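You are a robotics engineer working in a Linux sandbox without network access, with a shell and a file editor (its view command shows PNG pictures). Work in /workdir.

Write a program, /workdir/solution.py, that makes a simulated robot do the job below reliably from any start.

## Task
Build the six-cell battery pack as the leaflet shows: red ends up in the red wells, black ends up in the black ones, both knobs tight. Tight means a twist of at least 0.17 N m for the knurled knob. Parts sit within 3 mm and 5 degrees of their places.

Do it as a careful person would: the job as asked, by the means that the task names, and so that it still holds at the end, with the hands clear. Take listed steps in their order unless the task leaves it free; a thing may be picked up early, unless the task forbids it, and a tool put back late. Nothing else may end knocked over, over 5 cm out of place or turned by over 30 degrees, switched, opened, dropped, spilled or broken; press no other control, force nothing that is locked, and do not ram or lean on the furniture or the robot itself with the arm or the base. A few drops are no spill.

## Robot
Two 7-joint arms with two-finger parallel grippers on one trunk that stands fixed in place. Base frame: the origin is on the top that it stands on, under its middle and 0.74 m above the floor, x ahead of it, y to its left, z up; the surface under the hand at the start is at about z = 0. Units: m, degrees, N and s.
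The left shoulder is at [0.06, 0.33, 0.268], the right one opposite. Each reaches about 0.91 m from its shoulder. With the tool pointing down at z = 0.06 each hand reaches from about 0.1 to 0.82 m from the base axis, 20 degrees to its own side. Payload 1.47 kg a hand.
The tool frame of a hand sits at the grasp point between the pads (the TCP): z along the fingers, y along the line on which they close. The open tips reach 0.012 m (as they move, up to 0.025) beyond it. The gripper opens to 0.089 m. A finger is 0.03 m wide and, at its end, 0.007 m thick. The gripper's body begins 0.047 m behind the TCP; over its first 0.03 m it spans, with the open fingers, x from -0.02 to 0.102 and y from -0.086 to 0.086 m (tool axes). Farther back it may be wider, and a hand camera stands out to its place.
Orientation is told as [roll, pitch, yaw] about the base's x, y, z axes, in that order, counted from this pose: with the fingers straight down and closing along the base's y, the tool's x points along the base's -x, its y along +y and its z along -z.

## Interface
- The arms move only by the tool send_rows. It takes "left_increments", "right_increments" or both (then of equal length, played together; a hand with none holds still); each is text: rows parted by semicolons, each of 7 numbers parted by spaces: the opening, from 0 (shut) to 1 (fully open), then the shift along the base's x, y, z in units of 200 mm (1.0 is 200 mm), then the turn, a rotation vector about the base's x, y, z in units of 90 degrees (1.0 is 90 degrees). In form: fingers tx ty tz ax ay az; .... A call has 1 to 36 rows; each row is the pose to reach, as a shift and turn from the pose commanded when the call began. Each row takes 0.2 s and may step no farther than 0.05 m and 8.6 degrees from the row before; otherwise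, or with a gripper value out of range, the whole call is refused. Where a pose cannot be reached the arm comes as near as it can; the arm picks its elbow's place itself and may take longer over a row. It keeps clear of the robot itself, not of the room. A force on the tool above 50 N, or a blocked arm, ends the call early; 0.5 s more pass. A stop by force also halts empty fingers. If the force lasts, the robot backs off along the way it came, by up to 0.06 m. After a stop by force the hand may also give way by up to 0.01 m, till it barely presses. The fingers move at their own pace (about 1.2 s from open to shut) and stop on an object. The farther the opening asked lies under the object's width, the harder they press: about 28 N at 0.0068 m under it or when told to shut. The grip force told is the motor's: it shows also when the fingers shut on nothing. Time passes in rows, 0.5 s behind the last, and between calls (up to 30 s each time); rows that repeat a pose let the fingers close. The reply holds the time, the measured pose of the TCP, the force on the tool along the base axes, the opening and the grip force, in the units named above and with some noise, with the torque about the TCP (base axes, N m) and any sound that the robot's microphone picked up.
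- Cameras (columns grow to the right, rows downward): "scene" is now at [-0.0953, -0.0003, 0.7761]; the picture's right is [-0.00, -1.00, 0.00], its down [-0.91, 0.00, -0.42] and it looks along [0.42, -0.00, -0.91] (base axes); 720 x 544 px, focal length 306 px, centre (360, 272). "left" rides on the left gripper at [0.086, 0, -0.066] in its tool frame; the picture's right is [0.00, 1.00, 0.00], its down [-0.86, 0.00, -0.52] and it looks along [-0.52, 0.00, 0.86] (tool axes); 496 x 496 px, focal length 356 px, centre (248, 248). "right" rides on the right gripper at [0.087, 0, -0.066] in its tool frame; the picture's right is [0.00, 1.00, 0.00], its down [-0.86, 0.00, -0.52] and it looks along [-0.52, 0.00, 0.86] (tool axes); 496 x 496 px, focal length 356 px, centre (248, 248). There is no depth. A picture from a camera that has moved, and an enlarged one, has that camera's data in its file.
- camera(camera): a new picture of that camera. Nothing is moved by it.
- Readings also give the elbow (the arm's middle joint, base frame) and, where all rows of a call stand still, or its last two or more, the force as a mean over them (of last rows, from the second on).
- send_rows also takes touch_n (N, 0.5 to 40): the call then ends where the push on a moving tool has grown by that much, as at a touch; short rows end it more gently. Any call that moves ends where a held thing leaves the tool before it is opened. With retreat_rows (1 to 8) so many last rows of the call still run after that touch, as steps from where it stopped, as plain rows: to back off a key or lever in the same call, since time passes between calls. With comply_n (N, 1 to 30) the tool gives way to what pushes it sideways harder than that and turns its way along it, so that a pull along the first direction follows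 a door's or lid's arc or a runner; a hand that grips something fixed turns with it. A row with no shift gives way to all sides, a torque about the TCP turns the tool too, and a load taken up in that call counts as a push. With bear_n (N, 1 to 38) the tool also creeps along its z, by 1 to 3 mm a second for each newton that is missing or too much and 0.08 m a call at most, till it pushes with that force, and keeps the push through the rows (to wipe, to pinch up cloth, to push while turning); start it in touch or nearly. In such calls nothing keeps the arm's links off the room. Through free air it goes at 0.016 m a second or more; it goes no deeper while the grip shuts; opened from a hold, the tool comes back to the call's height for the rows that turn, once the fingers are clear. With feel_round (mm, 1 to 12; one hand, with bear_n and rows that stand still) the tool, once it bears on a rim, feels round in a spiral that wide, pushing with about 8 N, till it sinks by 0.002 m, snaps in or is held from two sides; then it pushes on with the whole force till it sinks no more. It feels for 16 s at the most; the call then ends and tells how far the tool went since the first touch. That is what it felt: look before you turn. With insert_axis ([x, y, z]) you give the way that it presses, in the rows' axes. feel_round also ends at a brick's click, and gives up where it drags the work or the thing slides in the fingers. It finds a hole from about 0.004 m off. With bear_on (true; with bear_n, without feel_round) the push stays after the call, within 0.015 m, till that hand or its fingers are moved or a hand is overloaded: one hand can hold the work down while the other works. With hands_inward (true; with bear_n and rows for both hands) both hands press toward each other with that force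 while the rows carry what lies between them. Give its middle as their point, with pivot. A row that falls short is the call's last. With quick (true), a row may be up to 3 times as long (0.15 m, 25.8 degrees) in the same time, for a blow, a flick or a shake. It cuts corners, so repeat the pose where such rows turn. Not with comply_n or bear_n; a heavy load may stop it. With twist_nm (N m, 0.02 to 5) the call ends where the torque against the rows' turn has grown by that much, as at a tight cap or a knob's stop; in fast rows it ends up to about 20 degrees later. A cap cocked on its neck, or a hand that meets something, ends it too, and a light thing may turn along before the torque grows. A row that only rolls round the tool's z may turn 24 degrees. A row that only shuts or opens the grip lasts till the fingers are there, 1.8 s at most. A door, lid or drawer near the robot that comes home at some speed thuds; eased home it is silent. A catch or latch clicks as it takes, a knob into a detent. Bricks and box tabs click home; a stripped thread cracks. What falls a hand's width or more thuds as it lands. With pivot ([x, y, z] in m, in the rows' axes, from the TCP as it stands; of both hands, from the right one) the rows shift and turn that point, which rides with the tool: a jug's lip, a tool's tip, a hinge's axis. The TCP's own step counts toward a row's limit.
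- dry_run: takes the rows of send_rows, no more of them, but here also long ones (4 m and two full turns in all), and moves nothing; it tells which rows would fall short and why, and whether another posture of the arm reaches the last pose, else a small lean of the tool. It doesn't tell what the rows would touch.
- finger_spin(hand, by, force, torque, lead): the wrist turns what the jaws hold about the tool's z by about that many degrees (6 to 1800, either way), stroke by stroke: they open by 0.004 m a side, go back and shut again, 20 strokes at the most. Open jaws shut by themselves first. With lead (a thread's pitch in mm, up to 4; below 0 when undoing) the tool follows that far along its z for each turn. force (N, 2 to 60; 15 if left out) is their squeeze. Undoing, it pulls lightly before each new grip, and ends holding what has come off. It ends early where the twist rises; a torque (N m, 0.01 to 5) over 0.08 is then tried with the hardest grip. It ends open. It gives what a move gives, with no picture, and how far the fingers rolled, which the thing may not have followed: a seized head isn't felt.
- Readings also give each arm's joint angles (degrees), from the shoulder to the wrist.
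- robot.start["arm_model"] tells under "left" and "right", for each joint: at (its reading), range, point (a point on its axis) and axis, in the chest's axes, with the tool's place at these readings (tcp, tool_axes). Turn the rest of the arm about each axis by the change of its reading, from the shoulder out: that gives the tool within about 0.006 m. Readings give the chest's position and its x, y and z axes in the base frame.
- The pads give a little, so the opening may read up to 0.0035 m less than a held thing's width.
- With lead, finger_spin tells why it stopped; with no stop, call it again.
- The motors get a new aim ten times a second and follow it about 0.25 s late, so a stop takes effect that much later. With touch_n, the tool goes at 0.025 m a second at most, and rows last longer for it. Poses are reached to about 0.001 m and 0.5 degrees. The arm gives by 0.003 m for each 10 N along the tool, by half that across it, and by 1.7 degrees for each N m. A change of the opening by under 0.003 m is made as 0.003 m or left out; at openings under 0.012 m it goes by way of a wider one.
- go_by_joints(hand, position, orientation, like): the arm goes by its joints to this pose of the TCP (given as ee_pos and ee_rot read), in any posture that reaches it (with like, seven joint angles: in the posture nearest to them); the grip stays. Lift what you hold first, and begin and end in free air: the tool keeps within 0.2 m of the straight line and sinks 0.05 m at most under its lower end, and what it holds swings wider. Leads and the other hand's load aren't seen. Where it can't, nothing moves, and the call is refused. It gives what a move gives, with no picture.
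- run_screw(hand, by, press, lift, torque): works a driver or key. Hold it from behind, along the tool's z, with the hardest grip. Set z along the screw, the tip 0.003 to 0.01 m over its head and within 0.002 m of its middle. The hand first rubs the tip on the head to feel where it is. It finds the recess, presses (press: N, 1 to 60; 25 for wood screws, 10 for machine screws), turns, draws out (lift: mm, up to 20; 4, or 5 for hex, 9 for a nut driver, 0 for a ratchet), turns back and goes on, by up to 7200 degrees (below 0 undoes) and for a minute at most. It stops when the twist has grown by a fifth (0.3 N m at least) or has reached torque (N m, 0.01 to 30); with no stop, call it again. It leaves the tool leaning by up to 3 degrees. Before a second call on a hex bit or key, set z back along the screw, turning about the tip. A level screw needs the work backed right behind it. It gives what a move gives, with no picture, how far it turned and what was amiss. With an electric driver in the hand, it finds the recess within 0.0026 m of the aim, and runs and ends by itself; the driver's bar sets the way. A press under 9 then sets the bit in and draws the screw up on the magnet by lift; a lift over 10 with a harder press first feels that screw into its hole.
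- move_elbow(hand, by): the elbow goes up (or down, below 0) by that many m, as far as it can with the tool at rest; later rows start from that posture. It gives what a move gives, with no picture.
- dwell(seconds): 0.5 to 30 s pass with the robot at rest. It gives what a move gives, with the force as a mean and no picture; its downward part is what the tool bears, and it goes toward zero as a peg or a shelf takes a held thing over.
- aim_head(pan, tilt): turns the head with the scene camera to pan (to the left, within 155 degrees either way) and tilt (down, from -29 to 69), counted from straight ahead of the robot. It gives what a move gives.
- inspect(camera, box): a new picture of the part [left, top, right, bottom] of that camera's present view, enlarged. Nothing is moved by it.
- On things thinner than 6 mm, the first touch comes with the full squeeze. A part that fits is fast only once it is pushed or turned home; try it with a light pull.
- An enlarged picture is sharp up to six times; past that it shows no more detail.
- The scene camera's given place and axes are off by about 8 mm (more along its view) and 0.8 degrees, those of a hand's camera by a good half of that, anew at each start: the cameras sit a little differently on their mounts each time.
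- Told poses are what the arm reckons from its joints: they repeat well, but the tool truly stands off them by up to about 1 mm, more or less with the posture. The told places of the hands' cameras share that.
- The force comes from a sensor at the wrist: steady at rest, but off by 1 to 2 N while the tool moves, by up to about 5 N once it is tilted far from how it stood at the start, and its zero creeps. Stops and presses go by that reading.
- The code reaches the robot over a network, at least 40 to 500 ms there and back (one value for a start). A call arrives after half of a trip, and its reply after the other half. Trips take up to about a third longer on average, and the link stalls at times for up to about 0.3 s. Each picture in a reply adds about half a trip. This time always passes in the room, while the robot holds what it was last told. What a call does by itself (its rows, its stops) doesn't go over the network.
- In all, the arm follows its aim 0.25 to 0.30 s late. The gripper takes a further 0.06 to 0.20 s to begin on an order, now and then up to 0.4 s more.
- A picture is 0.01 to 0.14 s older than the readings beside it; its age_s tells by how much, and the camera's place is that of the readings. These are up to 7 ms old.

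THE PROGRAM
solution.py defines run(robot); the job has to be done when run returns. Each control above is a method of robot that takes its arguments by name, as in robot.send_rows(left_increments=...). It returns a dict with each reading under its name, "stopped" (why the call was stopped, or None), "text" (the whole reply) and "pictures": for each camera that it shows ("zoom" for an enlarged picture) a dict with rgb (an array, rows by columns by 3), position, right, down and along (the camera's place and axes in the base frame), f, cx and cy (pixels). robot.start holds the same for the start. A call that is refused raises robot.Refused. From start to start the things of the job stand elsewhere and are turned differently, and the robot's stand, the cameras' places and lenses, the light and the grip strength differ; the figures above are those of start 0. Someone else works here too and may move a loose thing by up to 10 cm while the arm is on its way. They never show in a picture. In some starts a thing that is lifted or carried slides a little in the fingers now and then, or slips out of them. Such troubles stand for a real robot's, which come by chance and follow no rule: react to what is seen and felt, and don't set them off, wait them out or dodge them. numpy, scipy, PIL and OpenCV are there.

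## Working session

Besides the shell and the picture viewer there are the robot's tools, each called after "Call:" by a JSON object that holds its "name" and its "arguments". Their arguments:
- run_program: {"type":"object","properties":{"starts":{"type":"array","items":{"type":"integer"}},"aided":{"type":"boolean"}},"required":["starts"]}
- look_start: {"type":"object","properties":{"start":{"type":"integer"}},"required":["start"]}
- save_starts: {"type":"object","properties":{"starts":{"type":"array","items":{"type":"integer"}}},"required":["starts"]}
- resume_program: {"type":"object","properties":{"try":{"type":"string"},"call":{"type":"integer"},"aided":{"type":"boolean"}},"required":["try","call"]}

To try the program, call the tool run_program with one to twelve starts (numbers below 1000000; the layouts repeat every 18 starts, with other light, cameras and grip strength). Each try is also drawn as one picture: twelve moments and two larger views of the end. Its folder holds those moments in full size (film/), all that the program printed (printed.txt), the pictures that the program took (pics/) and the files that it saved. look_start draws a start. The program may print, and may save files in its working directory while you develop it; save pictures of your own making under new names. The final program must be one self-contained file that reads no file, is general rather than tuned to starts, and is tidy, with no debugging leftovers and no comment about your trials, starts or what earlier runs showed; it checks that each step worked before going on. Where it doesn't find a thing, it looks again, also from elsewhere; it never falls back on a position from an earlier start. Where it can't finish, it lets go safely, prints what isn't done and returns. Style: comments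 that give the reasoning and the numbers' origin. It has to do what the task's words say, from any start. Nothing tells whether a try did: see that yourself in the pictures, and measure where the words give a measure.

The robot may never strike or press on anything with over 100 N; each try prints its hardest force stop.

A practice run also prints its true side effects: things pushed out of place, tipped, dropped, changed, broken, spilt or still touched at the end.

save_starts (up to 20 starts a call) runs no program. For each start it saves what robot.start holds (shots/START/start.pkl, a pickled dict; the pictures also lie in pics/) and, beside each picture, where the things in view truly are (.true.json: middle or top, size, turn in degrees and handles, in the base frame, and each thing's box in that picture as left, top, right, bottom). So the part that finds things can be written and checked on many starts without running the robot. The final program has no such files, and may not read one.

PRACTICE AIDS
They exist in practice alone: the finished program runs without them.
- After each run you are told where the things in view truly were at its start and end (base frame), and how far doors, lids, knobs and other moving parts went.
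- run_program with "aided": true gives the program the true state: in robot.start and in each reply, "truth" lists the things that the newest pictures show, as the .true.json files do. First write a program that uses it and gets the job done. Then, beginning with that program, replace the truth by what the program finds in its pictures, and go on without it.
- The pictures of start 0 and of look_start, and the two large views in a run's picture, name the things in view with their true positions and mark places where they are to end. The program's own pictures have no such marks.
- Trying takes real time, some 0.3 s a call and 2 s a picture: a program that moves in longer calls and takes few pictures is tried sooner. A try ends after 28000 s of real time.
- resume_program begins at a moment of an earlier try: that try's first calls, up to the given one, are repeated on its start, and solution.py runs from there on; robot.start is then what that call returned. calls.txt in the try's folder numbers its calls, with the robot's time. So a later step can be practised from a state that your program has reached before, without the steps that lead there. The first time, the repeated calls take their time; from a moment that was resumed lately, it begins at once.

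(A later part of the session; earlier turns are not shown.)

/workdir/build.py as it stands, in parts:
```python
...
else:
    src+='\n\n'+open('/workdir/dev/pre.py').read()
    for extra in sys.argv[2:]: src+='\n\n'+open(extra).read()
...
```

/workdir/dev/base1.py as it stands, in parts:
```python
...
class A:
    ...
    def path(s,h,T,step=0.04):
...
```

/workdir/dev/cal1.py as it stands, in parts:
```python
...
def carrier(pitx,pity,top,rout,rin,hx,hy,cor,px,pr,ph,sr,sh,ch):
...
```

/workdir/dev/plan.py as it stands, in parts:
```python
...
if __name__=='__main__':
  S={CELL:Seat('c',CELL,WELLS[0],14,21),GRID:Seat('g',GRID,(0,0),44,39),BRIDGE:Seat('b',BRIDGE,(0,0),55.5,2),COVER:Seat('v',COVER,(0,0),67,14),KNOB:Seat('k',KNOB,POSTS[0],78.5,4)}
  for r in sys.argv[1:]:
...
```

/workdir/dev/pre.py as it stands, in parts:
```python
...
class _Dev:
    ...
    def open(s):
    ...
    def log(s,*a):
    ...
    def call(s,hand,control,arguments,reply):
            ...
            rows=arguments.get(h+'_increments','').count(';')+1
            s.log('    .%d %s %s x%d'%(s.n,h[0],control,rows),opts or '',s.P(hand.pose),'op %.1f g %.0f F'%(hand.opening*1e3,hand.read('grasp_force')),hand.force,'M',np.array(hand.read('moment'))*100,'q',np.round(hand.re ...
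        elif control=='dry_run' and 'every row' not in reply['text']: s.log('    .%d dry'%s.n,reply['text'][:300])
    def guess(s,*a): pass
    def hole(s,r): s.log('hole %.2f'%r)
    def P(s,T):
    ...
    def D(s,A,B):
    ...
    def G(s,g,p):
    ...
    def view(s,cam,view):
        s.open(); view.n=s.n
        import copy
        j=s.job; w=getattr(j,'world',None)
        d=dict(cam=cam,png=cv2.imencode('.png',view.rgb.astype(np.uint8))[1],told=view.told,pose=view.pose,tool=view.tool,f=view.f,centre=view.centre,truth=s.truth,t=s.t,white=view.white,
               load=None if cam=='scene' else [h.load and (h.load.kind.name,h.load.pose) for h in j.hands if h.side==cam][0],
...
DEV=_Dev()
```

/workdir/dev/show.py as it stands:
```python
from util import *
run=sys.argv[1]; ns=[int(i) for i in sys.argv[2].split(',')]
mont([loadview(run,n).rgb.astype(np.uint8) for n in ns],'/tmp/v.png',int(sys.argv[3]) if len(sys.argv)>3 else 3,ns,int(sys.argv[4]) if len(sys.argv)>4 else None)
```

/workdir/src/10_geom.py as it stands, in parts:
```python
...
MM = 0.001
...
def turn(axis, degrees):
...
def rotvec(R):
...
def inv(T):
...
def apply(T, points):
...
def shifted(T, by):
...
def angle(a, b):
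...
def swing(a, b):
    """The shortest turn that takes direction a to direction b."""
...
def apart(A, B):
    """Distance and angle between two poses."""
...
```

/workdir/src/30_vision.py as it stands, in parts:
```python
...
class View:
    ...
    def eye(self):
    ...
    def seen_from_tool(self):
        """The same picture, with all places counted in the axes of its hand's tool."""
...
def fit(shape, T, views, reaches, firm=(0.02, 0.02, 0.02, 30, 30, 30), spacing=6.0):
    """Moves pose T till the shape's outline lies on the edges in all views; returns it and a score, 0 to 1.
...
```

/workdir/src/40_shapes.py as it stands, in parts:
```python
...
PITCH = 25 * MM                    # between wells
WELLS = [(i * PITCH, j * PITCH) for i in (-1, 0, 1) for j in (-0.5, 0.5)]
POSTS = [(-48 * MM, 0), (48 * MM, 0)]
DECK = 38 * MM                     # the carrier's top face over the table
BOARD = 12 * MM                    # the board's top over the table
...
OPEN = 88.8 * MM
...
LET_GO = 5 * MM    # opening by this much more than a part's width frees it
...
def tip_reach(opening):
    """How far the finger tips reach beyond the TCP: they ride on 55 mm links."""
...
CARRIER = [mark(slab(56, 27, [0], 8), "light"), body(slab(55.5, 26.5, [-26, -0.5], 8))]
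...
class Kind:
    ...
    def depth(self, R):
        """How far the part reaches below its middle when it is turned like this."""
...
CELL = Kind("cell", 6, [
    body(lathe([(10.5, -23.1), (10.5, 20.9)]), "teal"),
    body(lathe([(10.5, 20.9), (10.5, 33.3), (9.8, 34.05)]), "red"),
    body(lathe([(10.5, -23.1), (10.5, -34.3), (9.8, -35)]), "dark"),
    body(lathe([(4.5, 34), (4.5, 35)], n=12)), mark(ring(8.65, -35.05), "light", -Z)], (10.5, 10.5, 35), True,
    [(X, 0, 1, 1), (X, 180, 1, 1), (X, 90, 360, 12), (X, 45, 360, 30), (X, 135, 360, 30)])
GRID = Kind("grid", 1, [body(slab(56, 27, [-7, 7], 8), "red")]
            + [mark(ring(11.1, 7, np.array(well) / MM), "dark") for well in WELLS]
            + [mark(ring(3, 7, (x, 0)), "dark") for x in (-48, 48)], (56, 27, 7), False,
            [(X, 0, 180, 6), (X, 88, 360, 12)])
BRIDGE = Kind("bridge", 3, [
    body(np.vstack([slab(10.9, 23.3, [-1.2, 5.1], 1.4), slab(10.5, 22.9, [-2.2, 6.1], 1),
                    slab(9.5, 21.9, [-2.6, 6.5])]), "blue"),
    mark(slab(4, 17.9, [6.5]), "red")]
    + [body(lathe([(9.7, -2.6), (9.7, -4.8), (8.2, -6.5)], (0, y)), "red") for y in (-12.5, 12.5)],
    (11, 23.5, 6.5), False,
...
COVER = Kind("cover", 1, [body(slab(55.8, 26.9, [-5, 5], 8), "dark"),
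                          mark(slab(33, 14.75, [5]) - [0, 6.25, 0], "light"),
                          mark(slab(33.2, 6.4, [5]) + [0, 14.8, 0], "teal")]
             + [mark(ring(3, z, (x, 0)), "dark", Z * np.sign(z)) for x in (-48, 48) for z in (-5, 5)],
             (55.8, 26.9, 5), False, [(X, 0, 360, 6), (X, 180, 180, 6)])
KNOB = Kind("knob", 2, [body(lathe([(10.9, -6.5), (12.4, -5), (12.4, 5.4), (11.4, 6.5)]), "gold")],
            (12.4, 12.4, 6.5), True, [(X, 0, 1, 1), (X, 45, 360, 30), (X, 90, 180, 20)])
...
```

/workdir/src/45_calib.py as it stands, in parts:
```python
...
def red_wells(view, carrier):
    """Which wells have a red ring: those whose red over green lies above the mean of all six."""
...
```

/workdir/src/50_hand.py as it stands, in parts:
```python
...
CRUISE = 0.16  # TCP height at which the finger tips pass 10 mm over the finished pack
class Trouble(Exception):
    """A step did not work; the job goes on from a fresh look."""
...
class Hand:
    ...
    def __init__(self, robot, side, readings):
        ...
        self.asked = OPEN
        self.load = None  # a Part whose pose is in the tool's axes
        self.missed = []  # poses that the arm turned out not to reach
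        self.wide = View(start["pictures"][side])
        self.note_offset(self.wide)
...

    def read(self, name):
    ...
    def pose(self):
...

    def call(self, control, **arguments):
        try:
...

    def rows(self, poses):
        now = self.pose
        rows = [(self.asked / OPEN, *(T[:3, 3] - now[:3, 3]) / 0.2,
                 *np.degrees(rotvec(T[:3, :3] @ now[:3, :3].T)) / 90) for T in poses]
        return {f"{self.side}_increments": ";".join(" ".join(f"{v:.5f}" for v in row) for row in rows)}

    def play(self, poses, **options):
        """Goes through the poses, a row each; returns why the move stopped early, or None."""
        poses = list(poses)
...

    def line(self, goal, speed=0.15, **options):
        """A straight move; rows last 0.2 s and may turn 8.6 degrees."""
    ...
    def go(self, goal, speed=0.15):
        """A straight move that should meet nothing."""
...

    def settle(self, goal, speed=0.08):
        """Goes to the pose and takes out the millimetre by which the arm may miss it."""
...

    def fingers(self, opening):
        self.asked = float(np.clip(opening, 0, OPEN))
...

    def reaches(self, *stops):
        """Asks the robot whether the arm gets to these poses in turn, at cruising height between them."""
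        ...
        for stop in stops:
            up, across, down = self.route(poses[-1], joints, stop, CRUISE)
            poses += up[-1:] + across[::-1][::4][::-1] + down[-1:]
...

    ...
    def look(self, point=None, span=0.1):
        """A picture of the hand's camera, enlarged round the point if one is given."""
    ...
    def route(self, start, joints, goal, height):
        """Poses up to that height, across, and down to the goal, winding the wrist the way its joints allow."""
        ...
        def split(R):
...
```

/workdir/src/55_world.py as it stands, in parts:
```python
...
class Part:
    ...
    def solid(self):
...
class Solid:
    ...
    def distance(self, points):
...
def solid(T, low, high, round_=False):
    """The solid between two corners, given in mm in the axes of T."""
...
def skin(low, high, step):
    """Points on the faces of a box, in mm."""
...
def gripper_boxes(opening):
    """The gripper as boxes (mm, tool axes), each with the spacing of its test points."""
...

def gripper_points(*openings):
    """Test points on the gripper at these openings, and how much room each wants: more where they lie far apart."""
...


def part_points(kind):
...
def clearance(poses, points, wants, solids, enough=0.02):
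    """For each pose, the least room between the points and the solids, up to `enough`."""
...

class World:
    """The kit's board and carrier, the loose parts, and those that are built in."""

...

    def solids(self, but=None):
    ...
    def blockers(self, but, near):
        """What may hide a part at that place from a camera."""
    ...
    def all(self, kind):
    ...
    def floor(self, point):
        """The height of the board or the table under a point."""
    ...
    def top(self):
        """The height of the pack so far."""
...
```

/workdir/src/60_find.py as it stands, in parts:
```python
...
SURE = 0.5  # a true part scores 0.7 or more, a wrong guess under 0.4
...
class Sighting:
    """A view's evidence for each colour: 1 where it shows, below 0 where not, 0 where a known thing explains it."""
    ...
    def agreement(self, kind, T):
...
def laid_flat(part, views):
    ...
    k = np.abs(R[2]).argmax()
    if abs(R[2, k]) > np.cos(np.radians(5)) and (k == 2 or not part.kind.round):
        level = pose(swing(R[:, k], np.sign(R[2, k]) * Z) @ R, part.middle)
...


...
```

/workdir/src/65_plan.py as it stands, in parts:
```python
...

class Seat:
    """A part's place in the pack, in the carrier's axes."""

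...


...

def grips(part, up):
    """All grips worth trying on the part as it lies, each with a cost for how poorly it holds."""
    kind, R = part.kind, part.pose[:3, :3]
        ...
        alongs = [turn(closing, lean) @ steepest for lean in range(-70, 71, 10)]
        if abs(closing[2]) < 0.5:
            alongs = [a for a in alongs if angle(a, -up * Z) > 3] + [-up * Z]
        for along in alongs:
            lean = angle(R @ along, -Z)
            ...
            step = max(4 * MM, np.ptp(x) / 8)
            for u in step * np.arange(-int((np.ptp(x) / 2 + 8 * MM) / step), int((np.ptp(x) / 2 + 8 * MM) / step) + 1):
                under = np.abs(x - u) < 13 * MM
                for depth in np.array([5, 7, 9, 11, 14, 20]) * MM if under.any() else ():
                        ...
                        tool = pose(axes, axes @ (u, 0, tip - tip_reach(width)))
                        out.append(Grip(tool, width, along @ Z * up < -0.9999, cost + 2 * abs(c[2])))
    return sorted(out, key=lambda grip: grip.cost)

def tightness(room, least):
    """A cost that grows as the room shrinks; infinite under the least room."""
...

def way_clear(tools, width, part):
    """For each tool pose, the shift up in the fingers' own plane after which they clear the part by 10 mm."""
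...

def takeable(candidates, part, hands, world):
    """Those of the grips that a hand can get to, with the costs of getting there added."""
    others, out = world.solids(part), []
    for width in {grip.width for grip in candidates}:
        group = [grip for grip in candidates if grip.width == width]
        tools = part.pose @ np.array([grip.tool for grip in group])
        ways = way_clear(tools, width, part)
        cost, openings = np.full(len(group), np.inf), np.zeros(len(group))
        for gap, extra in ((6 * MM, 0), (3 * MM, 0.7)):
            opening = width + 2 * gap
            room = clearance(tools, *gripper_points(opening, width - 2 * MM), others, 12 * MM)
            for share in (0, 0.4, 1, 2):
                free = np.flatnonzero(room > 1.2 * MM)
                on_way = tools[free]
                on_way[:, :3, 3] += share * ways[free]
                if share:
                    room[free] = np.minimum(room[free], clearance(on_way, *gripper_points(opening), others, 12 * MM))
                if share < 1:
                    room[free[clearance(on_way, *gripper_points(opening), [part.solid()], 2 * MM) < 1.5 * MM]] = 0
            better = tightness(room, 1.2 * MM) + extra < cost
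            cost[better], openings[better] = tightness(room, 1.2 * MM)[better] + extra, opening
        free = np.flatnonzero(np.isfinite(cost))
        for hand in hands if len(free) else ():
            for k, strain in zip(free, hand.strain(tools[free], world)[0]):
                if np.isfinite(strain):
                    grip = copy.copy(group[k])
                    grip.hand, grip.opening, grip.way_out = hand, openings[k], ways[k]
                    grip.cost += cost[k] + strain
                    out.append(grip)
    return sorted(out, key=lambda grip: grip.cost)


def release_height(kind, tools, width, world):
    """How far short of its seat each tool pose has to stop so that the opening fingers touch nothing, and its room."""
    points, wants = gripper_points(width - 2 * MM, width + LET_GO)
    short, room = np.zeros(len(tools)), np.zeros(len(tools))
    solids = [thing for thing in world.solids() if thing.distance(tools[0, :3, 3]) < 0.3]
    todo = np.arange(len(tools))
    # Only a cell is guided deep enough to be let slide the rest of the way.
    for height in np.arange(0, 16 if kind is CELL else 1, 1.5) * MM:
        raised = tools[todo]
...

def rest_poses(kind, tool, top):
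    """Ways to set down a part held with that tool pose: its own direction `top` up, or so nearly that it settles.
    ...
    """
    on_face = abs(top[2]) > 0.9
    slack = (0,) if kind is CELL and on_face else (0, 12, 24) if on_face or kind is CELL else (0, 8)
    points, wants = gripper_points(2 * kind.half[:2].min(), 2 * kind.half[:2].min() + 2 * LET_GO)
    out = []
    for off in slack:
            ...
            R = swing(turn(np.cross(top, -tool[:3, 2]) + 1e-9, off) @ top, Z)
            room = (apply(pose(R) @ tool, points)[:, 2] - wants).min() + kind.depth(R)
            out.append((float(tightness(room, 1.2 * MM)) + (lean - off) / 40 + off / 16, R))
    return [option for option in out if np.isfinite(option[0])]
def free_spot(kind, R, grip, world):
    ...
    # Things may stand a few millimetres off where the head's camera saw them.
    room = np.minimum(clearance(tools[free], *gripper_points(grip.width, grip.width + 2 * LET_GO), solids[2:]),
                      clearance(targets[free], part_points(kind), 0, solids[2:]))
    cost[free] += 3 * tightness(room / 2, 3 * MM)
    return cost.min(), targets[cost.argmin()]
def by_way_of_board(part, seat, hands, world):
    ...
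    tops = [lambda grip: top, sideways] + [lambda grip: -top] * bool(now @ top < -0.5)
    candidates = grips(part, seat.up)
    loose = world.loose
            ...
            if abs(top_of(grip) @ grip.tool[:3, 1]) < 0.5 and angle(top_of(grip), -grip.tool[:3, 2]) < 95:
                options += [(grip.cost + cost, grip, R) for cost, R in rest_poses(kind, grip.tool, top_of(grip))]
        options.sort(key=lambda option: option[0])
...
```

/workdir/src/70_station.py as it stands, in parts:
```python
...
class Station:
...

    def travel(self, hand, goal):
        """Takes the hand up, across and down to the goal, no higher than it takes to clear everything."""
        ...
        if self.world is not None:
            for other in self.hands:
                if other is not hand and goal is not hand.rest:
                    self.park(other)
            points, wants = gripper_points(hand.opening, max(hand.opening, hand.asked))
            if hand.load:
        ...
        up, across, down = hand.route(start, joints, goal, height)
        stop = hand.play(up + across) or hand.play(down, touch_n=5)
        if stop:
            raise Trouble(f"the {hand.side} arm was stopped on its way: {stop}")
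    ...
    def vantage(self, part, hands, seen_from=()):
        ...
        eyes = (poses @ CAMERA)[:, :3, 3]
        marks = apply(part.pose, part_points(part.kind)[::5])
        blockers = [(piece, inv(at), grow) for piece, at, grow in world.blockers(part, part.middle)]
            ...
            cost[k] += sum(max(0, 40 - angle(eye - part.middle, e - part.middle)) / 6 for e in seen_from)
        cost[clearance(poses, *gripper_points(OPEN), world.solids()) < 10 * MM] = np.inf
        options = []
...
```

```bash
cd /workdir
cat > dev/ed.py <<'E'
def sub(f,a,b,n=1):
    f='/workdir/src/'+f if not f.startswith(('/','dev/')) else f
    s=open(f).read(); assert a in s,(f,a); open(f,'w').write(s.replace(a,b,n))
def between(f,a,b,new):
    """replace from the start of a up to (not including) b"""
    f='/workdir/src/'+f if not f.startswith(('/','dev/')) else f
    s=open(f).read(); i=s.index(a); j=len(s) if b is None else s.index(b,i+1); open(f,'w').write(s[:i]+new+s[j:])
E
python3 - <<'E'
import sys; sys.path.insert(0,'dev')
from ed import *
sub('10_geom.py','import copy\n','import copy\nimport functools\n')
between('50_hand.py','    def rows(','    def play(','''    def rows(self, poses):
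        """The arm takes its aims in whole millimetres and half degrees, so whole steps of these land nearest."""
        now = self.pose
        rows = [(self.asked / OPEN, *np.round((T[:3, 3] - now[:3, 3]) / MM) / 200,
                 *np.round(2 * np.degrees(rotvec(T[:3, :3] @ now[:3, :3].T))) / 180) for T in poses]
        return {f"{self.side}_increments": ";".join(" ".join(f"{v:.6f}" for v in row) for row in rows)}

''')
between('50_hand.py','    def settle(','    def fingers(','''    def settle(self, goal, point=(0, 0, 0), speed=0.05):
        """Goes to the pose, till that point (tool axes) is as near to its place as the arm's steps allow."""
        for again in range(4):
            now = self.pose
            R = goal[:3, :3] if np.degrees(np.abs(rotvec(goal[:3, :3] @ now[:3, :3].T))).max() > 0.4 and again < 2 \\
                else now[:3, :3]
            aim = pose(R, apply(goal, point) - R @ point)
            if apart(aim, now)[1] < 0.01 and (np.abs(aim[:3, 3] - now[:3, 3]) < np.array([0.6, 0.6, 1]) * MM).all():
                break
            self.go(aim, speed)

    def shift(self, by, speed=0.04):
        self.go(shifted(self.pose, by), speed)

    def feel(self, by, speed, push=3):
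        """A straight move that ends at a touch of so many newtons; returns whether it did."""
        stop = self.line(shifted(self.pose, by), speed, touch_n=push)
        if stop and "as much as was asked" not in stop:
            raise Trouble(f"the {self.side} arm was stopped: {stop}")
        return bool(stop)

''')
between('55_world.py','def gripper_points(','class World','''class Cloud:
    """Test points on a body, and how much room each wants: more where they lie far apart."""

    def __init__(self, points, wants=0.0):
        self.points, self.wants = points, np.broadcast_to(wants, len(points))
        clump = np.unique(np.floor(points / 0.04), axis=0, return_inverse=True)[1].ravel()
        self.clumps = [(points[clump == k], self.wants[clump == k]) for k in range(clump.max() + 1)]
        self.middles = np.array([p.mean(0) for p, _ in self.clumps])
        self.radii = np.array([(np.linalg.norm(p - p.mean(0), axis=1) + w).max() for p, w in self.clumps])

    def room(self, poses, solids, enough=12 * MM):
        """For each pose, the least room between the body and the solids, up to `enough`."""
        poses = np.asarray(poses).reshape(-1, 4, 4)
        room = np.full(len(poses), enough)
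        turns, places = np.swapaxes(poses[:, :3, :3], 1, 2), poses[:, None, :3, 3]
        # Clumps of points are tested as balls first; only those near a solid are tested point by point.
        balls = self.middles @ turns + places
        for thing in solids:
            near = thing.distance(balls) - self.radii < room[:, None]
            for k in np.flatnonzero(near.any(0)):
                who, (points, wants) = np.flatnonzero(near[:, k] & (room > 0)), self.clumps[k]
                if len(who):
                    room[who] = np.minimum(room[who], (thing.distance(points @ turns[who] + places[who]) - wants).min(1))
        return room


@functools.lru_cache(maxsize=64)
def gripper(*openings):
    """The space that the gripper takes at any of these openings."""
    boxes = {box for opening in openings for box in gripper_boxes(opening)}
    sets = [(skin(low, high, step), 0.3 * step if step > 8 else 0) for low, high, step in sorted(boxes)]
    return Cloud(np.vstack([p for p, _ in sets]) * MM, np.concatenate([np.full(len(p), r) for p, r in sets]) * MM)


@functools.lru_cache(maxsize=None)
def bulk(kind):
    """The space that a part takes."""
    points = skin(-kind.half / MM, kind.half / MM, 6) * MM
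    if kind.round:
        across = np.linalg.norm(points[:, :2], axis=1, keepdims=True)
        points[:, :2] *= np.minimum(1, kind.half[0] / np.maximum(across, 1e-9))
    return Cloud(points)


''')
f='65_plan.py'
between(f,'def takeable(','def rest_poses(','''def takeable(candidates, part, hands, world):
    """Those of the grips that a hand can get to, with the costs of getting there added."""
    others, out = world.solids(part), []
    for width in {grip.width for grip in candidates}:
        group = [grip for grip in candidates if grip.width == width]
        tools = part.pose @ np.array([grip.tool for grip in group])
        ways = way_clear(tools, width, part)
        cost, openings = np.full(len(group), np.inf), np.zeros(len(group))
        todo = np.flatnonzero(gripper(width - 2 * MM).room(tools, others, 2 * MM) > LEAST_ROOM)
        for gap, extra in ((6 * MM, 0), (3 * MM, 0.7)):
            opened, room = gripper(width + 2 * gap), np.zeros(len(group))
            room[todo] = 12 * MM
            for share in (0, 0.4, 1, 2):
                free = np.flatnonzero(room > LEAST_ROOM)
                on_way = tools[free]
                on_way[:, :3, 3] += share * ways[free]
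                room[free] = np.minimum(room[free], opened.room(on_way, others))
                if share < 1:
                    room[free[opened.room(on_way, [part.solid()], 2 * MM) < 1.5 * MM]] = 0
            better = tightness(room) + extra < cost
            cost[better], openings[better] = tightness(room)[better] + extra, width + 2 * gap
            todo = todo[cost[todo] > 1]
        free = np.flatnonzero(np.isfinite(cost))
        for hand in hands if len(free) else ():
            for k, strain in zip(free, hand.strain(tools[free], world)[0]):
                if np.isfinite(strain):
                    grip = copy.copy(group[k])
                    grip.hand, grip.opening, grip.way_out = hand, openings[k], ways[k]
                    grip.cost += cost[k] + strain
                    out.append(grip)
    return sorted(out, key=lambda grip: grip.cost)


def release_height(kind, tools, width, solids):
    """How far short of its seat each tool pose has to stop so that the opening fingers touch nothing, and its room."""
    short, room, todo = np.zeros(len(tools)), np.zeros(len(tools)), np.arange(len(tools))
    # Only a cell is guided deep enough (22 mm) to be let slide the rest of the way.
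    for height in np.arange(0, 15 if kind is CELL else 1, 2) * MM:
        raised = tools[todo]
        raised[:, 2, 3] += height
        short[todo], room[todo] = height, gripper(width - 2 * MM, width + LET_GO).room(raised, solids)
        todo = todo[room[todo] < 1.5 * MM]
    return short, room


def straight_in(part, seat, hands, world):
    """Grips with which the part can go from where it lies into its seat, the best first."""
    taken, targets = takeable(grips(part, seat.up, True), part, hands, world), world.carrier @ seat.ways
    for hand, width in {(grip.hand, grip.width) for grip in taken}:
        group = [grip for grip in taken if grip.hand is hand and grip.width == width]
        tools = np.concatenate([targets @ grip.tool for grip in group])
        _, first, same = np.unique(tools.round(4).reshape(-1, 16) + 0.0, axis=0, return_index=True, return_inverse=True)
        tools = tools[first]
        short, room = release_height(part.kind, tools, width, world.solids(part))
        cost = tightness(room) + short / (10 * MM) + hand.strain(tools, world)[0]
        # The camera sees most of the pack from one of its ends.
        cost += np.abs(tools[:, :3, 0] @ world.carrier[:3, 1]) / 2
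        for grip, costs in zip(group, cost[same.reshape(len(group), -1)]):
            grip.cost, grip.target = grip.cost + costs.min(), targets[costs.argmin()]
    return sorted((grip for grip in taken if np.isfinite(grip.cost)), key=lambda grip: grip.cost)


''')
between(f,'def tightness(','def way_clear','''def tightness(room):
    """A cost that grows as the room shrinks."""
    return np.where(room < LEAST_ROOM, np.inf, 4 * MM / np.clip(room, LEAST_ROOM, 12 * MM))


''')
between(f,'class Seat','def grips(','''LEAST_ROOM = 1.2 * MM  # what the arm's steps and a close look may be off by together


class Seat:
    """A part's place in the pack, in the carrier's axes."""

    def __init__(self, name, kind, xy, z, mouth, flip=False):
        self.name, self.kind = name, kind
        self.up = -1 if flip else 1  # which way the part's own z points when it is in
        self.pose = pose(turn(X, 180 * flip), (*xy, z * MM))
        self.mouth = mouth * MM      # how far above its seat the part first meets the pack
        yaws = range(0, 360, 15) if kind.round else (0,) if kind is COVER else (0, 180)
        self.ways = np.array([pose(turn(Z, yaw) @ self.pose[:3, :3], self.pose[:3, 3]) for yaw in yaws])
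        self.part = None

    def holds(self, part, carrier):
        """Whether the part sits here, well within the task's 3 mm and 5 degrees."""
        misses = np.array([apart(part.pose, way) for way in carrier @ self.ways])
        degrees = angle(part.pose[:3, 2], self.up * Z) if self.kind.round else misses[:, 1].min()
        return part.kind is self.kind and misses[0, 0] < 2.2 * MM and degrees < 3.5


class Grip:
    """A way to take a part: the tool's pose in the part's axes, and how it comes in."""

    def __init__(self, tool, width, cost):
        self.tool, self.width, self.cost = tool, width, cost
        self.hand = self.opening = self.way_out = None
        self.target = None  # the part's pose where it is to be put


''')
sub(f,'''def grips(part, up):
    """All grips worth trying on the part as it lies, each with a cost for how poorly it holds."""''','''def grips(part, up, square):
    """The grips worth trying on the part as it lies, each with a cost for how poorly it holds.

    In a square grip the fingers lie along the part's axis and come from the end that is to be on top.
    """''')
sub(f,'''        if abs(closing[2]) < 0.5:
            alongs = [a for a in alongs if angle(a, -up * Z) > 3] + [-up * Z]
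''','''        if square or abs(closing[2]) < 0.5:
            alongs = [a for a in alongs if angle(a, -up * Z) > 3 and not square] + [-up * Z] * (abs(closing[2]) < 0.5)
''')
sub(f,'''            for u in step * np.arange(-int((np.ptp(x) / 2 + 8 * MM) / step), int((np.ptp(x) / 2 + 8 * MM) / step) + 1):
''','''            steps = 0 if square and kind.round else int((np.ptp(x) / 2 + 8 * MM) / step)
            for u in step * np.arange(-steps, steps + 1):
''')
sub(f,"Grip(tool, width, along @ Z * up < -0.9999, cost","Grip(tool, width, cost")
sub(f,"+ [-up * Z] * (abs(closing[2]) < 0.5)","+ [-up * Z] * bool(abs(closing[2]) < 0.5)")
sub(f,'''    points, wants = gripper_points(2 * kind.half[:2].min(), 2 * kind.half[:2].min() + 2 * LET_GO)
''','''    fingers = gripper(grip.width, grip.width + 2 * LET_GO)
''')
sub(f,"def rest_poses(kind, tool, top):","def rest_poses(kind, grip, top):")
sub(f,"    on_face = abs(top[2]) > 0.9\n","    tool, on_face = grip.tool, abs(top[2]) > 0.9\n")
sub(f,'''            room = (apply(pose(R) @ tool, points)[:, 2] - wants).min() + kind.depth(R)
            out.append((float(tightness(room, 1.2 * MM))''','''            room = (fingers.points @ (R[2] @ tool[:3, :3]) - fingers.wants).min() + R[2] @ tool[:3, 3] + kind.depth(R)
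            out.append((float(tightness(room))''')
sub(f,"rest_poses(kind, grip.tool, top_of(grip))","rest_poses(kind, grip, top_of(grip))")
sub(f,'''    room = np.minimum(clearance(tools[free], *gripper_points(grip.width, grip.width + 2 * LET_GO), solids[2:]),
                      clearance(targets[free], part_points(kind), 0, solids[2:]))
    cost[free] += 3 * tightness(room / 2, 3 * MM)''','''    room = np.minimum(gripper(grip.width, grip.width + 2 * LET_GO).room(tools[free], solids[2:], 0.02),
                      bulk(kind).room(targets[free], solids[2:], 0.02))
    cost[free] += tightness(room - 5 * MM) * 2''')
sub(f,"candidates = grips(part, seat.up)","candidates = grips(part, seat.up, False)")
f='70_station.py'
between(f,"            points, wants = gripper_points(hand.opening","        up, across, down","""            fingers, solids = gripper(round(hand.opening, 2), round(hand.asked, 2)), self.world.solids()
            bodies = [(fingers, np.eye(4))] + ([(bulk(hand.load.kind), hand.load.pose)] if hand.load else [])
            # Someone may stand a cell anywhere meanwhile: stay over a standing cell's top in any case.
            sag = min((apply(at, cloud.points) @ T[2, :3]).min() for cloud, at in bodies for T in (start, goal))
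            height = BOARD + 82 * MM - sag
            while height < hand.rest[2, 3]:
                across = np.array(hand.route(start, joints, goal, height)[1])
                if all(cloud.room(across @ at, solids).min() > 10 * MM for cloud, at in bodies):
                    break
                height += 0.015
""")
sub(f,"part_points(part.kind)[::5]","bulk(part.kind).points[::5]")
sub(f,"clearance(poses, *gripper_points(OPEN), world.solids())","gripper(OPEN).room(poses, world.solids())")
sub(f,"        stop = hand.play(up + across) or hand.play(down, touch_n=5)\n","""        # Near the table the hand feels its way, which is slower.
        high = [T for T in down if T[2, 3] > CRUISE - MM and not hand.load]
        stop = hand.play(up + across + high) or hand.play(down[len(high):], touch_n=5)
""")
sub('60_find.py',"np.radians(5)","np.radians(8)")
sub('dev/pre.py',"reply['stopped'] or ''","(reply['stopped'] or '').replace('the force on the tool changed by as much as was asked','TOUCH').split('; the commanded')[0]")
E
cat > src/75_handle.py <<'E'
# ---------------------------------------------------------------- taking and putting

CREEP = 0.005  # m/s: the arm stops 0.25 s late and gives 0.3 mm per N, so a touch at this speed ends 4 N harder
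SEARCH = np.array([(1, 0, 0), (-1, 0, 0), (0, 1, 0), (0, -1, 0), (1, 1, 0), (-1, -1, 0), (1, -1, 0), (-1, 1, 0),
                   (2, 0, 0), (-2, 0, 0), (0, 2, 0), (0, -2, 0)]) * MM


class Handler(Station):
    """Takes parts, measures them in the fingers, and puts them down."""

    def confirm(self, hand, part, reaches, firm):
        """The part where one more picture shows it, close to where it should be; None if it is not there."""
        view = hand.look(part.middle, part.kind.size + 0.05)
        view.blockers = self.world.blockers(part, part.middle)
        T, score = fit(part.kind.shape, part.pose, [view], reaches, firm)
        coloured, shown = Sighting(view, self.world, part).agreement(part.kind, T)
        DEV.log("confirm", DEV.D(T, part.pose), "%.2f %d/%d" % (score, coloured, shown))  # DEV
        return Part(part.kind, T, score) if score > SURE and coloured >= 0.5 * shown else None

    def pick(self, part, grip):
        hand, kind = grip.hand, part.kind
        hand.asked = grip.opening
        self.travel(hand, shifted(part.pose @ grip.tool, grip.way_out))
        # A last look from here: the part may have been moved, and the arm errs here as it will at the grip.
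        lean = 1e-3 if np.abs(part.pose[2, :3]).max() > 0.9999 else 1
        seen = self.confirm(hand, part, (3, 2, 1.2, 0.8), (3 * MM, 3 * MM, 0.3 * MM, lean, lean, 2))
        if seen is None or apart(seen.pose, part.pose)[0] > 4 * MM:
            raise Trouble(f"the {kind.name} has moved")
        goal = seen.pose @ grip.tool
        hand.settle(shifted(goal, grip.way_out))
        hover = hand.pose
        if not hand.feel(-grip.way_out, 0.015, 3.5):
            hand.settle(goal, tip_reach(grip.width) * Z, 0.02)
            hand.fingers(0)
        # The pads give by up to 3.5 mm.
        if hand.asked or not -4.5 * MM < hand.opening - grip.width < 2 * MM:
            hand.fingers(grip.opening)
            hand.go(hover, 0.04)
            hand.missed.append(goal)
            raise Trouble(f"the fingers did not close on the {kind.name}")
        self.world.loose.remove(part)
        # Closing has drawn the part to the middle and squared it to the pads.
        held = inv(hand.pose) @ seen.pose
        R = swing(held[:3, :3] @ grip.tool[:3, 1], Y) @ held[:3, :3]
        hand.load, hand.width = Part(kind, pose(R, held[:3, 3] * [1, 0, 1])), grip.width
        hand.shift(grip.way_out)
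        self.weigh_up(hand)

    def weigh_up(self, hand):
        """Measures where the held part sits in the fingers, and whether it has slid since the last look."""
        load = hand.load
        view = hand.look(apply(hand.pose, load.middle), load.kind.size + 0.04).seen_from_tool()
        # The pads fix the part along their y, and about their x and z; it can only slide between them.
        T, score = fit(load.kind.shape, load.pose, [view], (1.5, 1, 0.7), (0.7 * MM, 0.2 * MM, 0.3 * MM, 0.3, 0.7, 0.3))
        tries = [fit(load.kind.shape, shifted(load.pose, view.down * by * MM), [view], (4, 3, 2, 1.2, 0.7),
                     (1.5 * MM, 0.2 * MM, 3 * MM, 0.3, 6, 0.3)) for by in (0, 4, 8)]
        slid, better = max(tries, key=lambda t: t[1])
        DEV.held(load, T, score, slid, better)  # DEV
        if better > score + 0.1:
            T, score = slid, better
        if score < SURE or not hand.holds():
            raise Trouble(f"the {load.kind.name} does not sit in the fingers as it should")
        load.pose = T

    def let_go(self, hand, gap):
        """Opens the fingers by that much and draws them clear; returns the part, which is then a loose one."""
        part = Part(hand.load.kind, hand.pose @ hand.load.pose)
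        hand.fingers(hand.width + gap)
        hand.load = None
        self.world.loose.append(part)
        hand.shift(way_clear(hand.pose[None], hand.width, part)[0], 0.03)
        return part

    def set_down(self, hand, target):
        """Stands the held part on the board in that pose."""
        hand.settle(shifted(target @ inv(hand.load.pose), 8 * MM * Z))
        hand.feel(-12 * MM * Z, CREEP, 2.5)
        DEV.log("set down at", DEV.D(hand.pose @ hand.load.pose, target))  # DEV
        return self.let_go(hand, 2 * LET_GO)

    def carry(self, hand, target, height):
        """Brings the held part to that height over the target, and sees how it sits in the fingers there."""
        self.travel(hand, shifted(target @ inv(hand.load.pose), height * Z))
        self.weigh_up(hand)

    def sight_pack(self, hand):
        """The carrier's pose as this arm, in this posture, reckons it."""
        world = self.world
        view = hand.look(world.carrier[:3, 3] + (world.top - DECK) / 2 * Z, 0.17)
        view.blockers = world.blockers(CARRIER, world.carrier[:3, 3]) + view.held
        T, score = fit(CARRIER, world.carrier, [view], (2.5, 1.5, 1, 0.7), (2 * MM, 2 * MM, 0.3 * MM, 0.01, 0.01, 1))
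        DEV.log("carrier", DEV.D(T, world.carrier), "%.2f" % score)  # DEV
        return T if score > SURE else world.carrier

    def insert(self, hand, seat, target):
        """Brings the held part over its seat and down into it, as far as the fingers have room."""
        world, kind, load = self.world, seat.kind, hand.load
        entry = max(seat.mouth, world.top - target[2, 3] + kind.half[2])
        end = -seat.up * kind.half[2] * Z  # the end that goes in first
        self.carry(hand, target, entry + 10 * MM)
        if entry > seat.mouth + 10 * MM:
            hand.settle(shifted(target @ inv(load.pose), (entry + 5 * MM) * Z), apply(load.pose, end))
            if hand.feel((seat.mouth + 3 * MM - entry) * Z, 0.02, 3.5):
                raise Trouble(f"the {kind.name} met something above its place")
            self.weigh_up(hand)
        goal = self.sight_pack(hand) @ inv(world.carrier) @ target @ inv(load.pose)
        short = release_height(kind, (target @ inv(load.pose))[None], hand.width, world.solids())[0][0]
        hand.settle(shifted(goal, (seat.mouth + 3 * MM) * Z), apply(load.pose, end), 0.02)
        first = hand.pose
        DEV.log("short", short / MM, "miss", (apply(first @ load.pose, end) - apply(goal @ load.pose, end)) / MM)  # DEV
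        for aside in SEARCH:
            before = hand.force
            hand.feel((goal[2, 3] + (short or -4 * MM) - hand.pose[2, 3]) * Z, CREEP)
            left = hand.pose[2, 3] - goal[2, 3]
            DEV.log("peck left %.1f" % (left / MM), "push", hand.force - before, DEV.D(hand.pose, first))  # DEV
            if left < short + min(2.5 * MM, seat.mouth - 1 * MM):
                return
            hand.shift(2 * MM * Z, 0.02)
            hand.shift((first[:3, 3] + aside - hand.pose[:3, 3]) * [1, 1, 0], 0.02)
        raise Trouble(f"the {kind.name} does not go in")
E
cat > src/80_job.py <<'E'
# ---------------------------------------------------------------- the job

class Job(Handler):
    def steps(self):
        """The leaflet's steps in its order, each a list of seats."""
        cells = [[Seat(f"{'red' if red else 'black'} end up in well {k + 1}", CELL, WELLS[k], 13, 22, not red)
                  for k in range(6) if self.red_wells[k] == red] for red in (True, False)]
        return cells + [[Seat("grid", GRID, (0, 0), 44, 39)],
                        [Seat(f"bridge {k + 1}", BRIDGE, ((k - 1) * PITCH, 0), 54.5, 3) for k in range(3)],
                        [Seat("cover", COVER, (0, 0), 66, 15)],
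                        [Seat(f"knob {k + 1}", KNOB, POSTS[k], 80, 4) for k in range(2)]]

    def choose(self, seat):
        """The loose part that lies most nearly as the seat wants it."""
        parts = [part for part in self.world.loose if part.kind is seat.kind]
        if not parts:
            raise Trouble(f"no {seat.kind.name} is in sight")
        return max(parts, key=lambda part: seat.up * part.pose[2, 2])

    def in_reach(self, plans, part):
        """The first of the planned grips that the robot itself says it can carry out."""
        for grip in itertools.islice(plans, 8):
            stops = [part.pose @ grip.tool, grip.target @ grip.tool]
            self.make_way(grip.hand)
            if grip.hand.reaches(*stops):
                return grip
        return None

    def accept(self, part, seats):
        """Counts the part as built in if it sits in one of the seats."""
        for seat in seats:
            if seat.holds(part, self.world.carrier):
                self.world.loose.remove(part)
                self.world.built.append(part)
                seat.part = part
                DEV.log("DONE", seat.name, DEV.P(inv(self.world.carrier) @ part.pose))  # DEV
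                return True
        return False

    def advance(self, seats):
        """Moves one part: into the first of these empty seats, or to where it can be taken for that."""
        world, seat = self.world, seats[0]
        part = self.examine(self.choose(seat))
        if self.accept(part, seats):
            return
        grip = self.in_reach(straight_in(part, seat, self.hands, world), part)
        if grip is None:
            grip = self.in_reach(by_way_of_board(part, seat, self.hands, world), part)
            if grip is None:
                raise Trouble(f"the {part.kind.name} cannot be taken where it lies")
            DEV.log("STAGE", DEV.G(grip, part))  # DEV
            self.pick(part, grip)
            self.carry(grip.hand, grip.target, 15 * MM)
            self.set_down(grip.hand, grip.target)
            return
        DEV.log("DIRECT", DEV.G(grip, part))  # DEV
        hand = grip.hand
        self.pick(part, grip)
        self.insert(hand, seat, grip.target)
        if seat.kind is KNOB:
            for _ in range(3):
                reply = hand.call("finger_spin", hand=hand.side, by=1800, force=20, torque=0.24, lead=0.8)
                DEV.log(reply["text"][-700:])  # DEV
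                if reply["stopped"]:
                    break
        part = self.let_go(hand, LET_GO)
        part.pose = grip.target
        seen = self.confirm(hand, part, (4, 3, 2, 1), (0.5 * MM, 0.5 * MM, 5 * MM, 2, 2, 2))
        if seen:
            part.pose = seen.pose
            if not self.accept(part, seats) and DEV.lenient(self, seat, part):  # DEV
                return  # DEV

    def recover(self):
        """Frees the hands after a trouble and looks over the table again."""
        for hand in self.hands:
            if hand.holds():
                grip = Grip(inv(hand.load.pose), hand.width, 0)
                grip.hand = hand
                R = (hand.pose @ hand.load.pose)[:3, :3]
                k = np.abs(R[2]).argmax()
                target = free_spot(hand.load.kind, swing(R[:, k], np.sign(R[2, k]) * Z) @ R, grip, self.world)[1]
                self.travel(hand, shifted(target @ grip.tool, 15 * MM * Z))
                self.set_down(hand, target)
            hand.load = None
        self.survey()

    def run(self):
        self.find_kit()
        for hand in self.hands:
            self.true_hand(hand, hand is self.hands[0])
        self.true_head()
        troubles = 0
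        for step in self.steps():
            self.survey()
            for _ in range(4 * len(step) + 6):
                seats = [seat for seat in step if seat.part is None]
                if not seats:
                    break
                try:
                    self.advance(seats)
                except Trouble as trouble:
                    DEV.log("TROUBLE", trouble)  # DEV
                    troubles += 1
                    if troubles > 5:
                        raise
                    self.recover()
            else:
                raise Trouble("out of tries")
        for hand in self.hands:
            self.park(hand)


def run(robot):
    try:
        Job(robot).run()
    except Trouble as trouble:
        DEV.log("GAVE UP", trouble)  # DEV
        print(trouble)
E
python3 - <<'E'
import sys; sys.path.insert(0,'dev')
from ed import *
sub('50_hand.py','''    def call(self''','''    def holds(self):
        """Whether the part that was taken is still between the pads, which give by up to 3.5 mm."""
        return self.load is not None and self.opening > self.width - 4.5 * MM

    def call(self''')
sub('50_hand.py','''        self.load = None  # a Part whose pose is in the tool's axes
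''','''        self.load = None  # a Part whose pose is in the tool's axes
        self.width = 0.0  # of the load, between the pads
''')
sub('70_station.py','''            for other in self.hands:
                if other is not hand and goal is not hand.rest:
                    self.park(other)
''','''            if goal is not hand.rest:
                self.make_way(hand)
''')
sub('70_station.py','''    def travel(''','''    def make_way(self, hand):
        for other in self.hands:
            if other is not hand:
                self.park(other)

    def travel(''')
sub('dev/pre.py','''    def guess(''','''    def lenient(s,job,seat,part):
        s.log('LENIENT',seat.name,s.P(inv(job.world.carrier)@part.pose)); job.world.loose.remove(part); job.world.built.append(part); seat.part=part; return True
    def guess(''')
sub('dev/plan.py',"WELLS[0],14,21","WELLS[0],13,22")
E
export OMP_NUM_THREADS=1; python3 build.py dev && cd dev && cd .. && python3 dev/plan.py 008_start17 2>&1 | tail -20;  python3 dev/plan.py 008_start7 008_start10 2>&1 | tail -20
```

```text
dev 1858 lines
008_start17
   cell (299.6 384.7 47.5|y1.4 t0.0) direct l c5.5 w21 gap6 lean+0/+0 yaw-119 -> (306 145 t0) lean+0/+0 yaw-121 0.3s
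   cell (403.6 300.1 47.2|y0.1 t180.0) direct l c2.8 w21 gap6 lean+0/+0 yaw-90 -> (331 145 t180) lean+0/+0 yaw-60 0.6s
   knob (405.4 424.7 18.2|y3.3 t0.0) direct l c4.9 w24 gap6 lean+0/+0 yaw-59 -> (318 168 t0) lean+0/+0 yaw-93 0.2s
   knob (282.7 276.0 18.0|y-3.8 t0.0) direct r c8.2 w24 gap6 lean+0/+0 yaw135 -> (318 168 t0) lean+0/+0 yaw93 0.1s
008_start7
   grid (380.1 -181.7 19.4|y95.4 t0.0) STAGE NONE 1.0s
   bridge (165.2 -159.4 10.6|y174.2 t55.2) STAGE l c10.8 w47 gap6 lean+0/+0 yaw-5 -> (350 -129 t24) lean-31/+0 yaw-89 1.4s
008_start10
   bridge (256.1 -16.4 17.8|y132.6 t6.1) direct l c4.5 w47 gap6 lean-6/+0 yaw-47 -> (320 20 t0) lean+0/+0 yaw-89 0.2s
   bridge (212.6 -212.7 11.3|y-6.5 t90.0) STAGE l c12.7 w47 gap6 lean-9/+0 yaw177 -> (400 -59 t24) lean+56/+0 yaw60 0.7s
   knob (223.3 229.7 13.6|y-90.1 t46.8) STAGE r c10.8 w24 gap6 lean+0/+0 yaw0 -> (340 -159 t11) lean-34/+0 yaw60 2.4s
```

Call:
{"name": "run_program", "arguments": {"starts": [17], "aided": true}}

```text
start 17: the program ran to its end; ended at 459 s after 218 calls; force stops 0; side effects: none; picture: runs/011_start17/film.png
truly, at the start (base frame, m): round cell middle [0.301, 0.385, 0.047], turned -174.0 degrees; round cell middle [0.245, 0.224, 0.047], turned -19.0 degrees; round cell middle [0.335, 0.265, 0.047], turned 10.0 degrees; round cell middle [0.405, 0.36, 0.047], turned 60.0 degrees; round cell middle [0.405, 0.3, 0.047], turned 110.0 degrees; round cell middle [0.418, 0.084, 0.047], turned 88.0 degrees; cell grid middle [0.4, -0.068, 0.019], turned -166.0 degrees; contact bridge middle [0.24, 0.017, 0.018], turned -20.0 degrees; contact bridge middle [0.277, -0.141, 0.018], turned 129.0 degrees; contact bridge middle [0.433, -0.156, 0.018], turned 117.0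 degrees; pack cover middle [0.3, -0.03, 0.025], turned -90.0 degrees; knurled knob middle [0.284, 0.276, 0.019], turned 69.0 degrees; knurled knob middle [0.407, 0.425, 0.019], turned -3.0 degrees; pack leaflet middle [0.588, 0.151, 0.133], turned -91.0 degrees; pack kit board middle [0.35, 0.12, 0.017], turned -90.0 degrees; cell carrier middle [0.32, 0.127, 0.063], turned -90.0 degrees
truly, at the end (base frame, m): round cell middle [0.332, 0.121, 0.051], turned 140.0 degrees; round cell middle [0.308, 0.145, 0.051], turned -34.0 degrees; round cell middle [0.335, 0.265, 0.047], turned 10.0 degrees; round cell middle [0.405, 0.36, 0.047], turned 60.0 degrees; round cell middle [0.405, 0.3, 0.047], turned 110.0 degrees; round cell middle [0.307, 0.096, 0.051], turned 85.0 degrees; cell grid middle [0.4, -0.068, 0.019], turned -166.0 degrees; contact bridge middle [0.24, 0.017, 0.018], turned -20.0 degrees; contact bridge middle [0.277, -0.141, 0.018], turned 129.0 degrees; contact bridge middle [0.433, -0.156, 0.018], turned 116.0 degrees; pack cover middle [0.3, -0.03, 0.025], turned -90.0 degrees; knurled knob middle [0.284, 0.276, 0.019], turned 69.0 degrees; knurled knob middle [0.407, 0.425, 0.019], turned -3.0 degrees; cell carrier middle [0.32, 0.127, 0.063], turned -90.0 degrees; pack kit board middle [0.35, 0.12, 0.017], turned -90.0 degrees; pack leaflet middle [0.588, 0.151, 0.133], turned -91.0 degrees
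the cell is not where it was seen
```

```bash
cd /workdir && grep -v '    \.' runs/011_start17/log.txt | grep -v 'hole\|survey' | cut -c1-200 | tail -n +5 | awk 'NR>40'; tail -5 runs/011_start17/log.txt | cut -c1-250
```

```text
 330.2 carrier d[0.3 0.4 0. ] r[-0.  0. -0.] 0.97
 334.1 short 10.0 miss [-0.4  0.6 24.8]
 338.1 peck left 10.3 push [-0.1  0.   0.1] d[  0.3  -0.8 -14.5] r[0. 0. 0.]
 341.6 confirm d[0.3 0.2 1.3] r[-0.3  0.2  0.1] 0.78 146/424
 348.6 TROUBLE the cell is not where it was seen
 373.4 TROUBLE the cell is not where it was seen
 395.3 TROUBLE the cell is not where it was seen
 417.4 TROUBLE the cell is not where it was seen
 438.1 TROUBLE the cell is not where it was seen
 458.0 TROUBLE the cell is not where it was seen
 458.0 GAVE UP the cell is not where it was seen
 453.8     .216 view left
 458.0     .217 l send_rows x14  (342.7 97.4 159.8|y0.3 t179.9) op 88.8 g 0 F [-0.3  0.4  0.2] M [-7. -4. -1.] q [ 28 -15  11 144   4  50  37] e0.56 
 458.0     .218 view left
 458.0 TROUBLE the cell is not where it was seen
 458.0 GAVE UP the cell is not where it was seen
```

```bash
cd /workdir && export OMP_NUM_THREADS=1; grep -v '    \.' runs/011_start17/log.txt | grep -v 'hole' | cut -c1-170 | sed -n 5,46p; rm -f /tmp/v.png; python3 dev/show.py 011_start17 $(grep "view left" runs/011_start17/log.txt | awk '$1>329 && $1<350 {print substr($2,2)}' | paste -sd,) 5 380
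```

```text
  68.4 survey co(299.7 -30.3 23.0|y-89.9 t0.0) gr(399.0 -68.0 18.1|y13.9 t0.0) ce(403.4 361.2 46.9|y-2.3 t180.0) ce(299.3 386.2 46.8|y3.7 t0.0) ce(403.6 301.1 46.8|y3.5 t
  86.2 examined cell (417.1 84.6 48.1|y2.1 t0.0) 0.80 was (416.4 84.4 47.0|y4.8 t0.0)
  86.2 STAGE cell l c3.3 w21 gap6 at[ 0.  0. 40.] lean+0/+0 yaw-59 -> (398 20 t0) lean+0/+0 yaw-62
 101.1 confirm d[ 0.1 -0.3 -0. ] r[-0.  0. -0.] 0.77 356/448
 111.2 held d[-0.  -0.   0.1] r[ 0.1 -0.1 -0. ] 0.91 | loose d[-0.3 -0.1  0.4] r[ 0.1 -0.  -0. ] 0.91
 117.7 held d[-0.   0.   0.1] r[ 0.  0. -0.] 0.87 | loose d[-0.2  0.   0.2] r[ 0.   0.1 -0. ] 0.87
 122.1 set down at d[ 0.3 -0.1  1.4] r[ 0.2 -0.1  0.1]
 135.4 examined cell (299.7 384.8 47.4|y2.1 t0.0) 0.90 was (299.3 386.2 46.8|y3.7 t0.0)
 135.4 STAGE cell l c4.3 w21 gap6 at[-0. -0. 39.] lean-10/+0 yaw15 -> (398 100 t0) lean-10/+0 yaw-47
 148.7 confirm d[-0.3 -0.1  0.1] r[-0.  -0.   0.1] 0.90 530/576
 156.7 held d[ 0.3  0.  -0.1] r[-0.1  0.   0. ] 0.94 | loose d[ 0.4  0.  -0.2] r[-0.1 -0.   0. ] 0.94
 164.8 held d[ 0.   0.  -0.1] r[-0.  -0.1  0. ] 0.97 | loose d[ 0.1  0.  -0.2] r[-0.  -0.1  0. ] 0.97
 169.2 set down at d[-0.2 -0.1  1.1] r[ 0.1  0.  -0.1]
 180.8 examined cell (243.8 223.9 47.7|y0.6 t0.0) 0.82 was (243.3 224.6 46.9|y-2.4 t0.0)
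 189.8 DIRECT cell r c5.5 w21 gap6 at[ 0.  0. 40.] lean+0/+0 yaw74 -> (306 145 t0) lean+0/+0 yaw59
 199.1 confirm d[ 0.   0.7 -0.1] r[0. 0. 0.] 0.90 424/445
 208.1 held d[-0.3  0.1 -0. ] r[-0.2  0.2 -0. ] 0.98 | loose d[-0.3  0.1 -0. ] r[-0.2  0.2 -0. ] 0.98
 214.2 held d[ 0.1  0.  -0.1] r[-0.   0.1 -0. ] 0.68 | loose d[ 0.1  0.  -0.1] r[ 0.   0.1 -0. ] 0.69
 214.2 carrier d[-0.1 -0.2  0.2] r[ 0.  -0.  -0.1] 0.97
 216.6 short 0.0 miss [ 0.5  0.2 25.4]
 223.0 peck left 0.7 push [-0.1 -0.2  0.8] d[  0.5   0.3 -24.7] r[0. 0. 0.]
 226.9 confirm d[ 0.3 -0.2  0.2] r[ 0.3  0.7 -0. ] 0.78 175/448
 246.4 examined cell (307.0 144.9 51.7|y1.1 t0.0) 0.74 was (306.0 145.3 51.0|y-14.9 t0.0)
 246.4 DONE red end up in well 1 (-24.5 -11.5 13.7|y91.1 t0.0)
 254.6 examined cell (397.9 100.2 47.8|y-0.6 t0.0) 0.88 was (398.4 100.3 48.1|y-60.1 t0.1)
 254.6 DIRECT cell l c2.8 w21 gap6 at[ 0.  0. 40.] lean+0/+0 yaw-75 -> (331 120 t0) lean+0/+0 yaw-59
 260.8 confirm d[ 0.3 -0.2 -0. ] r[-0.   0.  -0.1] 0.82 373/452
 272.1 held d[-0.3  0.2 -0. ] r[-0.6  0.  -0. ] 0.92 | loose d[-0.3  0.2  0.1] r[-0.6  0.1 -0. ] 0.94
 275.0 held d[-0.  0. -0.] r[-0.1 -0.  -0. ] 0.84 | loose d[ 0.  0. -0.] r[-0.1 -0.  -0. ] 0.84
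 281.6 held d[ 0. -0. -0.] r[ 0.   0.1 -0. ] 0.63 | loose d[ 0.1 -0.  -0.1] r[ 0.   0.1 -0. ] 0.63
 281.6 carrier d[ 0.3 -0.1  0.1] r[-0.   0.  -0.2] 0.91
 285.4 short 0.0 miss [-0.   0.4 24.5]
 291.4 peck left 0.9 push [ 0.3 -0.1  0.8] d[  0.1   0.1 -23.6] r[-0.1 -0.1  0.1]
 295.3 confirm d[0.3 0.1 2. ] r[ 0.   0.3 -0. ] 0.77 268/383
 295.3 DONE red end up in well 4 (-0.1 12.8 15.0|y105.0 t0.3)
 303.2 examined cell (398.7 20.9 48.0|y0.4 t0.0) 0.82 was (398.9 20.3 48.5|y0.1 t0.2)
 303.2 DIRECT cell l c5.1 w21 gap6 at[ 0.  0. 49.] lean+0/+0 yaw-59 -> (306 95 t0) lean+0/+0 yaw-60
 311.2 confirm d[ 0.2 -0.5 -0. ] r[-0.   0.  -0.1] 0.80 377/453
 319.3 held d[-0.   0.   0.1] r[-0.  -0.1  0. ] 0.90 | loose d[-0.2  0.   0.4] r[-0.  0.  0.] 0.90
 324.9 held d[-0. -0.  0.] r[ 0. -0. -0.] 0.87 | loose d[-0.1 -0.   0.1] r[ 0.  0. -0.] 0.86
 330.2 held d[0. 0. 0.] r[-0.   0.1  0. ] 0.61 | loose d[-0.   0.   0.1] r[-0.   0.2  0. ] 0.61
 330.2 carrier d[0.3 0.4 0. ] r[-0.  0. -0.] 0.97
```

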